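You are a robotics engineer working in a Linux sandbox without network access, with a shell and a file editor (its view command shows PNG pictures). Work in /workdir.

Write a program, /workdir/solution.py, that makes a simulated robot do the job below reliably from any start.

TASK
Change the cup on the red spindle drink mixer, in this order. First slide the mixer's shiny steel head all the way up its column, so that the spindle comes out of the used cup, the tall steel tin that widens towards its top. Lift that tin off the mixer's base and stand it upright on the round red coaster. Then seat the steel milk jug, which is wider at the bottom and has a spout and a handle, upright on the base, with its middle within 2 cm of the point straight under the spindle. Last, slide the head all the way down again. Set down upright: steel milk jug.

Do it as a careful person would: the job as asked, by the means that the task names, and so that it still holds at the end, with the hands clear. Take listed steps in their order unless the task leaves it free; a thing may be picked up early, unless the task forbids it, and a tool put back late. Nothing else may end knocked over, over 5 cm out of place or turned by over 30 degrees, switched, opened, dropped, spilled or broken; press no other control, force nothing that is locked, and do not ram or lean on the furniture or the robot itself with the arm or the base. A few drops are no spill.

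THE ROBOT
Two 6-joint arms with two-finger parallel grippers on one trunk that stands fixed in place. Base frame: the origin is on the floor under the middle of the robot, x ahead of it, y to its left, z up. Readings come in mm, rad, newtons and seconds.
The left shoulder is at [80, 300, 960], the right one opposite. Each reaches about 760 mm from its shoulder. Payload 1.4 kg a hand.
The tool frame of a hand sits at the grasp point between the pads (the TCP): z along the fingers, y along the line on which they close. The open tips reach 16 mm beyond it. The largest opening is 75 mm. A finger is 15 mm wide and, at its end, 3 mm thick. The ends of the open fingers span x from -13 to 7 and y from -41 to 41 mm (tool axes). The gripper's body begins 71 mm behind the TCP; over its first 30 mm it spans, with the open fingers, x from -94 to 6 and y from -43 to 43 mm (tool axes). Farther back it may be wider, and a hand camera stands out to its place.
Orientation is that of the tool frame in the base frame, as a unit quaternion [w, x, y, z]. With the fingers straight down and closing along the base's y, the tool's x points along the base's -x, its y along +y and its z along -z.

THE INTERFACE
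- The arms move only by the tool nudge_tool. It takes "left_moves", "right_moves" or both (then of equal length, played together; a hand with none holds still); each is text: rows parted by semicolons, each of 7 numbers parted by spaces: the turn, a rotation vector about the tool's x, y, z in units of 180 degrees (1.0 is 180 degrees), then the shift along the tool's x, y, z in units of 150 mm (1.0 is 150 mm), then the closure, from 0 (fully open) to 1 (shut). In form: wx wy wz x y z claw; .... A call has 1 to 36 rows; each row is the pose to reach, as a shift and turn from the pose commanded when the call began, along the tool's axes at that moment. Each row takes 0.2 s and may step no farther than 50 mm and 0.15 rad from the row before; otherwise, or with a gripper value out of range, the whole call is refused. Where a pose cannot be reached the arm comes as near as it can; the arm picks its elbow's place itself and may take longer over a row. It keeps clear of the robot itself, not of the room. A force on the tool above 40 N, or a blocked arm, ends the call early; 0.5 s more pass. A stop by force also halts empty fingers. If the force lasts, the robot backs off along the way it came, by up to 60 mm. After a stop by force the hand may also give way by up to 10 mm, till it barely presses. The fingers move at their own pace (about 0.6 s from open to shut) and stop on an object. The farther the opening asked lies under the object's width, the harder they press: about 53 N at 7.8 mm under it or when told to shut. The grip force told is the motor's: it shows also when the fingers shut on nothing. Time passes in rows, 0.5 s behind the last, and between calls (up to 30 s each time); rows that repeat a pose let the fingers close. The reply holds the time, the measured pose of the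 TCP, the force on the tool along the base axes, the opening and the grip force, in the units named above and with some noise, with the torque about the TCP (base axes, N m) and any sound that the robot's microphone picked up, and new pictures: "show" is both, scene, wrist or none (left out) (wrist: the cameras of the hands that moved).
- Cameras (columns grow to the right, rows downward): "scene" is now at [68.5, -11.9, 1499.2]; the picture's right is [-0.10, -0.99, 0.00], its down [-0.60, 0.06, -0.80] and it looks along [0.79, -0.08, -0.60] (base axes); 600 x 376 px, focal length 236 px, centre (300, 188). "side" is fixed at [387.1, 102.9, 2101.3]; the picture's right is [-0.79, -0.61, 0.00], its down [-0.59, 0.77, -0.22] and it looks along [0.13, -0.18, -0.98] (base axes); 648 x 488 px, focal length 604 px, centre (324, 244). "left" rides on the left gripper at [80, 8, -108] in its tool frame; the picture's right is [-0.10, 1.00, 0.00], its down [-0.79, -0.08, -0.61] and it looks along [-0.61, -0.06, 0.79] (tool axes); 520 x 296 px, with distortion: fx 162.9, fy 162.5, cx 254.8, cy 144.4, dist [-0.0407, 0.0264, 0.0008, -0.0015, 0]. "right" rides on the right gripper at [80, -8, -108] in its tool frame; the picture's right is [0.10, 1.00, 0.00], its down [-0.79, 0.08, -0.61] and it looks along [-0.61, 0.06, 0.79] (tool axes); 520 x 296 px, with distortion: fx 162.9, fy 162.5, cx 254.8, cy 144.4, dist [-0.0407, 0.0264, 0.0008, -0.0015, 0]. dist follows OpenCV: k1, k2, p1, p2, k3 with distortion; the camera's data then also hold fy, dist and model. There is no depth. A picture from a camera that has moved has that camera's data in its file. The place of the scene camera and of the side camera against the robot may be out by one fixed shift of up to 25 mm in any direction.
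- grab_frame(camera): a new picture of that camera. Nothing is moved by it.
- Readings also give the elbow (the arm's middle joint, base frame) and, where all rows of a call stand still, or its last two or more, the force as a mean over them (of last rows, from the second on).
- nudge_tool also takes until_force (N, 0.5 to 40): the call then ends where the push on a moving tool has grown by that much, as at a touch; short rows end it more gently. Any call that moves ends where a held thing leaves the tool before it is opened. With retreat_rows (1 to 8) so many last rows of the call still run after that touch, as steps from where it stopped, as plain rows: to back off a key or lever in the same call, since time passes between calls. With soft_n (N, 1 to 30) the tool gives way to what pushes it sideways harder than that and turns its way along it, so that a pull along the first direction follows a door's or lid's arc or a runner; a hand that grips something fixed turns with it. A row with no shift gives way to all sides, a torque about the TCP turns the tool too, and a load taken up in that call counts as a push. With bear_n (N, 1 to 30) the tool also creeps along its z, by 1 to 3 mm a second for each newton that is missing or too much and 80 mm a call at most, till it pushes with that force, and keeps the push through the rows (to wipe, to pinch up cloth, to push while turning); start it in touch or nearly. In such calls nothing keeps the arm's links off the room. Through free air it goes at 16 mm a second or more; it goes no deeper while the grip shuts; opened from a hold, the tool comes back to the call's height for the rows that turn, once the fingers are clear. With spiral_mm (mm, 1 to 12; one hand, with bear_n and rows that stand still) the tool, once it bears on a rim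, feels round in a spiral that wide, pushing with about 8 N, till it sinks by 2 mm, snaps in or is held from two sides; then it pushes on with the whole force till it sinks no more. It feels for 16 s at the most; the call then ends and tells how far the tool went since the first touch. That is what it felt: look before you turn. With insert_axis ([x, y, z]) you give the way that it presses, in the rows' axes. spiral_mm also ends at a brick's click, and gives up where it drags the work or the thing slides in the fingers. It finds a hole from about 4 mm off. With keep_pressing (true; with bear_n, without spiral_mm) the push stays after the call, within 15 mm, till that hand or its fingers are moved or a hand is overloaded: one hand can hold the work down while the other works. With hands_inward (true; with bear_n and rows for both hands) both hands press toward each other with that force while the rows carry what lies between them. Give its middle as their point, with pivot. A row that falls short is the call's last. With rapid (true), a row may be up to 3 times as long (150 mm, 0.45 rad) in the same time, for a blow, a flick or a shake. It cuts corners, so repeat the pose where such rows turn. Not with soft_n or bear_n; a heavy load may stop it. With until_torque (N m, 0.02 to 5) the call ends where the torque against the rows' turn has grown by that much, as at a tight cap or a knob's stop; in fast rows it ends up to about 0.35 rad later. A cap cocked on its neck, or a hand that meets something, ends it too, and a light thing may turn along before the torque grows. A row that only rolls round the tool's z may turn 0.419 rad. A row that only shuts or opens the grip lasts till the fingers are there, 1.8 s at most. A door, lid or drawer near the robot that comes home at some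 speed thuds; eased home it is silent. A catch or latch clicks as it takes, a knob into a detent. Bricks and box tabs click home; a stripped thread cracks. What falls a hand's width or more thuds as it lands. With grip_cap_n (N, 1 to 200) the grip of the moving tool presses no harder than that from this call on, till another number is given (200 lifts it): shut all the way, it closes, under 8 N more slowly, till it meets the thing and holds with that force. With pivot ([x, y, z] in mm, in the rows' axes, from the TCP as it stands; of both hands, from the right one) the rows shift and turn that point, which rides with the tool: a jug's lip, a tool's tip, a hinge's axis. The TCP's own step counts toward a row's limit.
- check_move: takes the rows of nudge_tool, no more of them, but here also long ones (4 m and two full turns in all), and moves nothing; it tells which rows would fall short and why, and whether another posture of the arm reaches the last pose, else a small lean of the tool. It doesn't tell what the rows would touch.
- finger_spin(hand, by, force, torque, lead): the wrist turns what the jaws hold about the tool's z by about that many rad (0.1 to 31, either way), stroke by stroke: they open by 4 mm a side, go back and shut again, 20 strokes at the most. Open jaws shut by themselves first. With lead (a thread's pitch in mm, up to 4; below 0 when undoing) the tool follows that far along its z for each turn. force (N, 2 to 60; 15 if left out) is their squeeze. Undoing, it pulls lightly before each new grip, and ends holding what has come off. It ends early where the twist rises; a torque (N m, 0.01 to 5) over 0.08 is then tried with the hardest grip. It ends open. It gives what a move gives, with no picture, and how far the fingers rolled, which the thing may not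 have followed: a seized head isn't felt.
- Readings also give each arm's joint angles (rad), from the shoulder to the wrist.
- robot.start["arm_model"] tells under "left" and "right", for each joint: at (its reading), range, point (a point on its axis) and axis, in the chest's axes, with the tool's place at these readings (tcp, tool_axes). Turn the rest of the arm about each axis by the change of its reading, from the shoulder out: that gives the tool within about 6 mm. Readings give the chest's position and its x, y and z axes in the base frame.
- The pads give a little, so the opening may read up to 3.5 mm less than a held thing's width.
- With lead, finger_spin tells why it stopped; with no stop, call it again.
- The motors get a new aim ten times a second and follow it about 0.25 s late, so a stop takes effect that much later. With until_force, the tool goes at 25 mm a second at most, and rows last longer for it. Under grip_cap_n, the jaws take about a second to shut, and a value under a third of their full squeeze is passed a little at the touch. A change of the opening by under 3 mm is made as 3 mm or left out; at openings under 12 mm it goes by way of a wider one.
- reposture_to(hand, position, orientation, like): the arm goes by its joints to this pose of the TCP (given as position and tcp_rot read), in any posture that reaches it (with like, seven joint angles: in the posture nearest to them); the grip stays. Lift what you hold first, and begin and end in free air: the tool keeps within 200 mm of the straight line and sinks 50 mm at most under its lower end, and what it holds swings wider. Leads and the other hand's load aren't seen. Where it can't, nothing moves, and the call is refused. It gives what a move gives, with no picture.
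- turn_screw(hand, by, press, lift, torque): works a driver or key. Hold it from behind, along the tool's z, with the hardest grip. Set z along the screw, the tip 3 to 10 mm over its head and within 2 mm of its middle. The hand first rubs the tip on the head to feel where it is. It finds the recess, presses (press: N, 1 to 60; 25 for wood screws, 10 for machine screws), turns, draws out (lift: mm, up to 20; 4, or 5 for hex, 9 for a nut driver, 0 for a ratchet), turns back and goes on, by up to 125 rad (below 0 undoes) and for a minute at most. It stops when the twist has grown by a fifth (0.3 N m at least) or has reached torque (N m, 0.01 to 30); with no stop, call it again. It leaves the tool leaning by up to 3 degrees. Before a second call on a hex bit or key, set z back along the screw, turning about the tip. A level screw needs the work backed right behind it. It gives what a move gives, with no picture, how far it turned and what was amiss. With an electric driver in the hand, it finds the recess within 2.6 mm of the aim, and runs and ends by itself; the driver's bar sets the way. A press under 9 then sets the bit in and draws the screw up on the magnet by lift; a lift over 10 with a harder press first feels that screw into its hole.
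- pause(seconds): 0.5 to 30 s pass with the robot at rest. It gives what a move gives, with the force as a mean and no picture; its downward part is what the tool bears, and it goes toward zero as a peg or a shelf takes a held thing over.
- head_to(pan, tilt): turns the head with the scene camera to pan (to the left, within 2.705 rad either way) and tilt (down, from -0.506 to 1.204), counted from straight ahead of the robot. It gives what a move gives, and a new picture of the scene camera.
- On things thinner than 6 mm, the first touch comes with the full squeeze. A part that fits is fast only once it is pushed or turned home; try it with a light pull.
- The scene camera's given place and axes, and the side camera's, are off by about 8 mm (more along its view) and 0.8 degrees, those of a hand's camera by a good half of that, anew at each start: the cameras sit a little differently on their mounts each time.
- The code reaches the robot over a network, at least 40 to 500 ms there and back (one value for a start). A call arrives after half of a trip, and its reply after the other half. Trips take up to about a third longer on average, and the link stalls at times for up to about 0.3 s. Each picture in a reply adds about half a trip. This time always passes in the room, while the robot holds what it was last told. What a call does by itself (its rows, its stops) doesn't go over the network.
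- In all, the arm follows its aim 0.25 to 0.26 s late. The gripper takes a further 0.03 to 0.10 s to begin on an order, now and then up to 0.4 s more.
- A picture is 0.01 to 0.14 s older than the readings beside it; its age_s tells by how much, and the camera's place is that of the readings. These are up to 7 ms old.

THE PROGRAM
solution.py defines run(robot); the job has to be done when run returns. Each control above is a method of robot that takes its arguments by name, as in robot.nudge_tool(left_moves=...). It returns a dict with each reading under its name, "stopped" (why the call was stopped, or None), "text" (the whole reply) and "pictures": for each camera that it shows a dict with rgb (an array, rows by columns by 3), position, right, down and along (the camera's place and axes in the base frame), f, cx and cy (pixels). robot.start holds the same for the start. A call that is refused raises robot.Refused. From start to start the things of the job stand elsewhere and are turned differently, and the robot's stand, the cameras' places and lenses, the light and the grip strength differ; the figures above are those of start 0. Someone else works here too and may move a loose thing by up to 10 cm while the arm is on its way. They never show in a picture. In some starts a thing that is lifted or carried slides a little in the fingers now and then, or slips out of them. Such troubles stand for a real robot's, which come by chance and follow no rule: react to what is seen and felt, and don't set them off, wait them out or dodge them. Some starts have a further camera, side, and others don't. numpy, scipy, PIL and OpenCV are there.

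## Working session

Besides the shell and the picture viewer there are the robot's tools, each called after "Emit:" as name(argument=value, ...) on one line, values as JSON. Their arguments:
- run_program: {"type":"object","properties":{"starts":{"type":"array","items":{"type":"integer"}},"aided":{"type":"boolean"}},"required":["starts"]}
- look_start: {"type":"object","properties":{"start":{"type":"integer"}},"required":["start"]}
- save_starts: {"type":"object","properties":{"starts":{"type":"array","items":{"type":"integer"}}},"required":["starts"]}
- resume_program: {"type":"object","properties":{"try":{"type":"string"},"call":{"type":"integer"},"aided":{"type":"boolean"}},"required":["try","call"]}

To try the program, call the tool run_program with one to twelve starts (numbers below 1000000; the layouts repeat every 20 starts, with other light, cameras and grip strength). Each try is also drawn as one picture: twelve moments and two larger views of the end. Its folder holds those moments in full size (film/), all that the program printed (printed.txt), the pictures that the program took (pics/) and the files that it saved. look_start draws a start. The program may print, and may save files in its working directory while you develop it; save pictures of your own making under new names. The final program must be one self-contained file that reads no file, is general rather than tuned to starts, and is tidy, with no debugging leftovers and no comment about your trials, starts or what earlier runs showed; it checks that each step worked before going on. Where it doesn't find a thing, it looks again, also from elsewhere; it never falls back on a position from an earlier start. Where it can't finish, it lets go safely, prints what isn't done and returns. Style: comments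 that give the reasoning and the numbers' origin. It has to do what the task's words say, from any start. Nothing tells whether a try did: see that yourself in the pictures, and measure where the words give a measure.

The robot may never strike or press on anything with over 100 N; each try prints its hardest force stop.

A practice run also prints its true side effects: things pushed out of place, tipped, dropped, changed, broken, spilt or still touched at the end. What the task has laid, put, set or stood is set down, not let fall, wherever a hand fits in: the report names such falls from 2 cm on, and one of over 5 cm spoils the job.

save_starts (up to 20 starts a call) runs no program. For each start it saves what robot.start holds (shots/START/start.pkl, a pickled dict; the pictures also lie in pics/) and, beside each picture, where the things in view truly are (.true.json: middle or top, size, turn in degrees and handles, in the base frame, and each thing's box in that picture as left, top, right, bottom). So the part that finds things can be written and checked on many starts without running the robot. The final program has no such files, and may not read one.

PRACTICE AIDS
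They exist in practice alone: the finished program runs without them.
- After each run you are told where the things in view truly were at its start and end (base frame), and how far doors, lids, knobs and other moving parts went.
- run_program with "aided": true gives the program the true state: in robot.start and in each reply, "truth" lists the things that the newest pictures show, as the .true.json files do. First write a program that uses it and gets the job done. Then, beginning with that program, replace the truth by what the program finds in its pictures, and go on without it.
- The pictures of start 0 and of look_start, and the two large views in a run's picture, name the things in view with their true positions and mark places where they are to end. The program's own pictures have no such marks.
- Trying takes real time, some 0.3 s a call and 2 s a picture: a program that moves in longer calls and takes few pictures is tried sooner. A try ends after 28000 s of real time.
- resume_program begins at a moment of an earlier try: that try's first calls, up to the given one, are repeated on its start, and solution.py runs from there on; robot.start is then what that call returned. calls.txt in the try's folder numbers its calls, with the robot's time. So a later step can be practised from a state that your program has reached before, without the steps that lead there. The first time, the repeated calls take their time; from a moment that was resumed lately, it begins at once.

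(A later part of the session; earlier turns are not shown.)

View /workdir/dev/a.png

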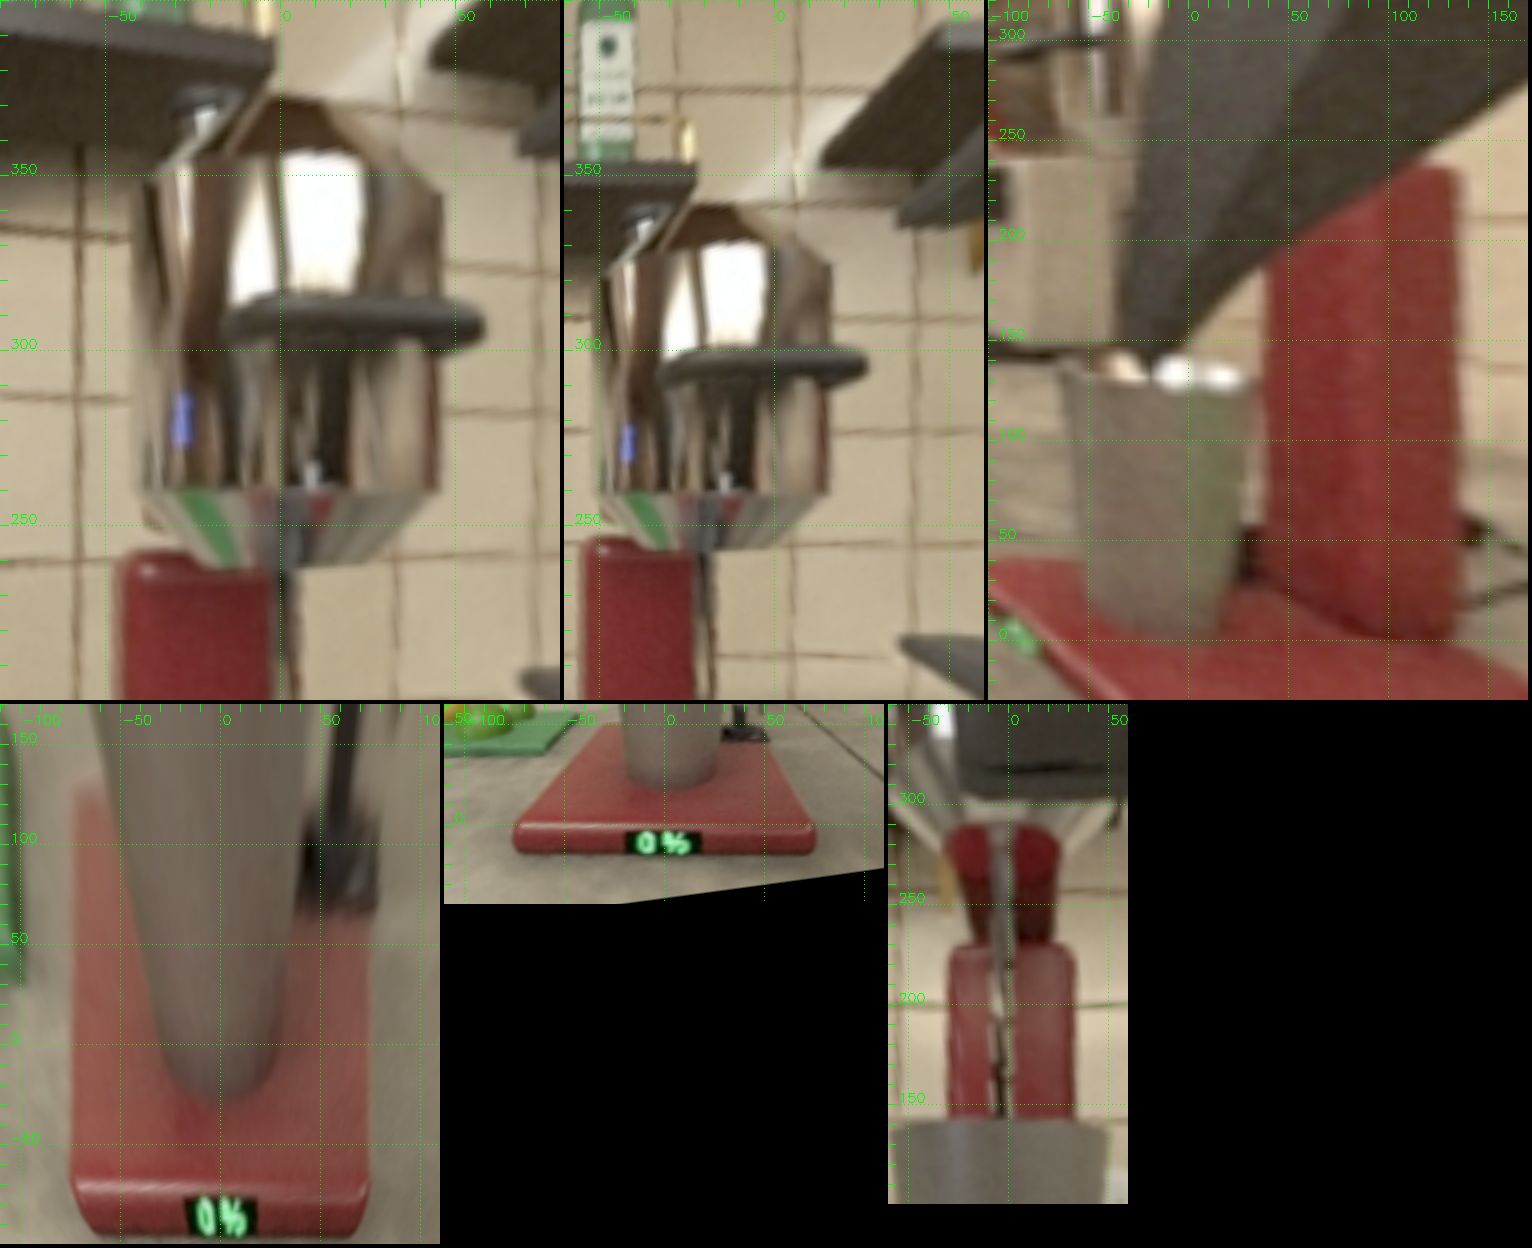

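```bash
cd /workdir; ls; ls dev src runs; cat src/*.py
```

```text
dev
pics
runs
shots
solution.py
src
start0
dev:
a.png
b.png
c.png
cam.py
draw.py
e1.py
e2.py
e3.py
g.py
g2.py
kin.py
lib0.py
m0.png
m1.png
m2.png
m3.png
mont.py
r.py
tab.py
view.py
vp.py
z.py

runs:
002_start7
003_start7
004_start7
005_start7
006_start7
007_start7
008_start7
009_start7

src:
10_base.py
20_view.py
30_shapes.py
import cv2
import numpy as np
from scipy.optimize import least_squares, minimize
from scipy.spatial.transform import Rotation

UP = np.array([0.0, 0.0, 1.0])


def unit(v):
    v = np.asarray(v, float)
    return v / np.linalg.norm(v, axis=-1, keepdims=True)


def turn(rotvec):
    return Rotation.from_rotvec(rotvec).as_matrix()


def turn_between(a, b):
    """Rotation vector (base axes) that takes orientation a to b."""
    return Rotation.from_matrix(b @ a.T).as_rotvec()


def heading(degrees):
    """Level unit vector, counted from straight ahead to the left."""
    a = np.radians(degrees)
    return np.stack([np.cos(a), np.sin(a), 0 * a], -1)


def bearing(v):
    return float(np.degrees(np.arctan2(v[1], v[0])))


def wrap(degrees):
    return (degrees + 180) % 360 - 180


def attitude(yaw, pitch, roll=0.0):
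    """Tool axes for fingers that point along yaw and pitch degrees down.

    With no roll they close level and the hand's camera hangs underneath.
    """
    z = np.cos(np.radians(pitch)) * heading(yaw) - np.sin(np.radians(pitch)) * UP
    y = heading(yaw + 90)
    return np.column_stack([np.cross(y, z), y, z]) @ turn(UP * np.radians(roll))


def grid(*axes):
    """All combinations of the given values, one a row."""
    return np.stack(np.meshgrid(*axes, indexing="ij"), -1).reshape(-1, len(axes)).astype(float)


def span(half, step):
    n = int(round(half / step))
    return np.arange(-n, n + 1) * float(step)


class View:
    """A picture with its camera, and the picture's edges."""

    def __init__(self, picture):
        self.rgb = np.ascontiguousarray(picture["rgb"], np.uint8)
        self.eye = np.array(picture["position"], float)
        self.axes = np.array([picture[k] for k in ("right", "down", "along")], float)
        self.f = np.array([picture["f"], picture.get("fy", picture["f"])], float)
        # The camera's data count from the picture's corner, arrays from the first pixel's middle.
        self.centre = np.array([picture["cx"], picture["cy"]], float) - 0.5
        self.dist = np.array(picture.get("dist", np.zeros(5)), float)
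        self.hidden = np.zeros(self.rgb.shape[:2], np.uint8)
        self._edges = {}

    def project(self, points):
        """Pixels of points; those behind or far beside the camera land off the picture."""
        c = (points - self.eye) @ self.axes.T
        depth = np.maximum(c[..., 2], 1e-3)
        x, y = np.clip(c[..., 0] / depth, -3, 3), np.clip(c[..., 1] / depth, -3, 3)
        if self.dist.any():
            k1, k2, p1, p2, k3 = self.dist
            rr = x * x + y * y
            gain = 1 + rr * (k1 + rr * (k2 + rr * k3))
            x, y = (x * gain + 2 * p1 * x * y + p2 * (rr + 2 * x * x),
                    y * gain + p1 * (rr + 2 * y * y) + 2 * p2 * x * y)
        return np.stack([x, y], -1) * self.f + self.centre

    def rays(self, pixels):
        flat = ((np.asarray(pixels, float) - self.centre) / self.f).reshape(-1, 1, 2)
        flat = cv2.undistortPoints(flat, np.eye(3), self.dist)[:, 0]
        return np.column_stack([flat, np.ones(len(flat))]) @ self.axes

    def sample(self, image, pixels):
        """Values of an image of the picture's size at pixels; zero off it."""
        flat = pixels.reshape(-1, 2).astype(np.float32)
        rows = np.pad(flat, ((0, -len(flat) % 1024), (0, 0))).reshape(-1, 1024, 2)
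        values = cv2.remap(image, rows, None, cv2.INTER_LINEAR)
        values = values.reshape((-1,) + image.shape[2:])[:len(flat)]
        return values.reshape(pixels.shape[:-1] + image.shape[2:])

    def edges(self, blur):
        """Edge direction as a doubled angle (cos, sin), of length 1 on any clear edge.

        Steel mirrors its surroundings, so neither the sign nor the size of
        the contrast along its outline is known; only the direction counts.
        """
        if blur not in self._edges:
            smooth = cv2.GaussianBlur(self.rgb.astype(np.float32), (0, 0), 0.7)
            gx = cv2.Sobel(smooth, cv2.CV_32F, 1, 0) / 8
            gy = cv2.Sobel(smooth, cv2.CV_32F, 0, 1) / 8
            xx, yy, xy = (gx * gx).mean(2), (gy * gy).mean(2), (gx * gy).mean(2)
            # Slopes under 3 grey levels a pixel are grain and the stone's mottle.
            scale = cv2.dilate(xx + yy, np.ones((3, 3))) + 3.0 ** 2
            field = np.dstack([xx - yy, 2 * xy]) / scale[..., None]
            field[self.hidden > 0] = 0
            self._edges[blur] = cv2.GaussianBlur(field, (0, 0), blur) if blur else field
        return self._edges[blur]

    def match(self, points, tangents, blur=0):
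        """For each outline point: 1 on an edge that runs with it, -1 on one across it."""
        pixels = self.project(points)
        d = self.project(points + tangents) - pixels
        dx, dy = d[..., 0], d[..., 1]
        e = self.sample(self.edges(blur), pixels)
        return (e[..., 0] * (dy * dy - dx * dx) - e[..., 1] * 2 * dx * dy) / (dx * dx + dy * dy + 1e-9)

    def room_turn(self, guesses):
        """Rotation vector of the room's axes as this camera has them.

        Walls, tiles and furniture are plumb and square, so most straight
        edges run along one of three axes. Also gives how many pixels of edge
        bear the answer out, on the second best axis (two fix a rotation).
        """
        grey = cv2.GaussianBlur(cv2.cvtColor(self.rgb, cv2.COLOR_RGB2GRAY), (0, 0), 0.8)
        lines = cv2.createLineSegmentDetector(scale=1.0).detect(grey)[0]
        if lines is None:
            return None, 0
        a, b = lines[:, 0, :2], lines[:, 0, 2:]
        length = np.linalg.norm(a - b, axis=1)
        keep = (length > 12) & (self.sample(self.hidden, (a + b) / 2) == 0)
        if keep.sum() < 10:
            return None, 0
        a, b, length = self.rays(a[keep]), self.rays(b[keep]), length[keep]
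        normal, middle = unit(np.cross(a, b)), unit(a + b)

        def misfit(rotvec):
            room = turn(rotvec)
            return np.abs(normal @ room) / np.sqrt(1.02 - (middle @ room) ** 2)

        votes = (np.exp(-(misfit(guesses).min(-1) / 0.035) ** 2) * length).sum(-1)
        best = guesses[np.argmax(votes)]
        for width in (0.03, 0.02):
            best = least_squares(lambda w: misfit(w).min(-1) * np.sqrt(length / 20), best,
                                 loss="arctan", f_scale=width).x
        off = misfit(best)
        support = [length[(off.min(1) < 0.025) & (off.argmin(1) == k)].sum() for k in range(3)]
        return best, sorted(support)[1]


class Vessel:
    """An open cone; it is placed by the middle of its foot."""

    def __init__(self, name, foot, rim, height):
        self.name, self.foot, self.rim, self.height = name, foot, rim, height

    def radius(self, z):
        return self.foot + (self.rim - self.foot) * z / self.height

    def outline(self, eye):
        """Points and tangents of rim, flanks and foot, for eyes (rows) in the vessel's own axes."""
        facing = np.degrees(np.arctan2(eye[:, 1:2], eye[:, 0:1]))
        distance = np.hypot(eye[:, 0:1], eye[:, 1:2])
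        half = np.degrees(np.arccos(np.clip(self.radius(eye[:, 2:]) / distance, -0.95, 0.95)))
        # From below the rim its far half is hidden; the near half then counts twice.
        around = np.where(eye[:, 2:] > self.height, 180.0, half)
        rim = facing + around * (np.arange(40) - 19.5) / 20
        foot = facing + half * np.linspace(-0.9, 0.9, 20)
        z = np.linspace(0.04, 0.96, 20)[:, None] * self.height
        points = [self.rim * heading(rim) + self.height * UP, self.foot * heading(foot)]
        tangents = [heading(rim + 90), heading(foot + 90)]
        for side in (-1, 1):
            out = heading(facing + side * half)
            points.append(self.radius(z) * out + z * UP)
            tangents.append(np.repeat(out * (self.rim - self.foot) / self.height + UP, len(z), 1))
        return np.concatenate(points, 1), np.concatenate(tangents, 1)

    def placed(self, view, places, leans=None):
        """The outline in base axes, for each place (and each lean, a rotation vector)."""
        if leans is None:
            points, tangents = self.outline(view.eye - places)
        else:
            back = turn(-leans)
            points, tangents = self.outline(np.einsum("nij,nj->ni", back, view.eye - places))
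            points, tangents = points @ back, tangents @ back
        return points + places[:, None], tangents

    def fit(self, view, places, leans=None, blur=0):
        return view.match(*self.placed(view, places, leans), blur).mean(-1)


def climb(score, start, steps, rounds=4):
    """The best parameters near start: a pattern search that halves its steps."""
    best, steps = np.array(start, float), np.array(steps, float)
    pattern = grid(*[(0, -1, 1)] * len(best))
    for _ in range(rounds):
        for _ in range(12):
            values = score(best + pattern * steps)
            k = int(np.argmax(values))
            best = best + pattern[k] * steps
            if k == 0:
                break
        steps = steps / 2
    return best, float(values[k])
```

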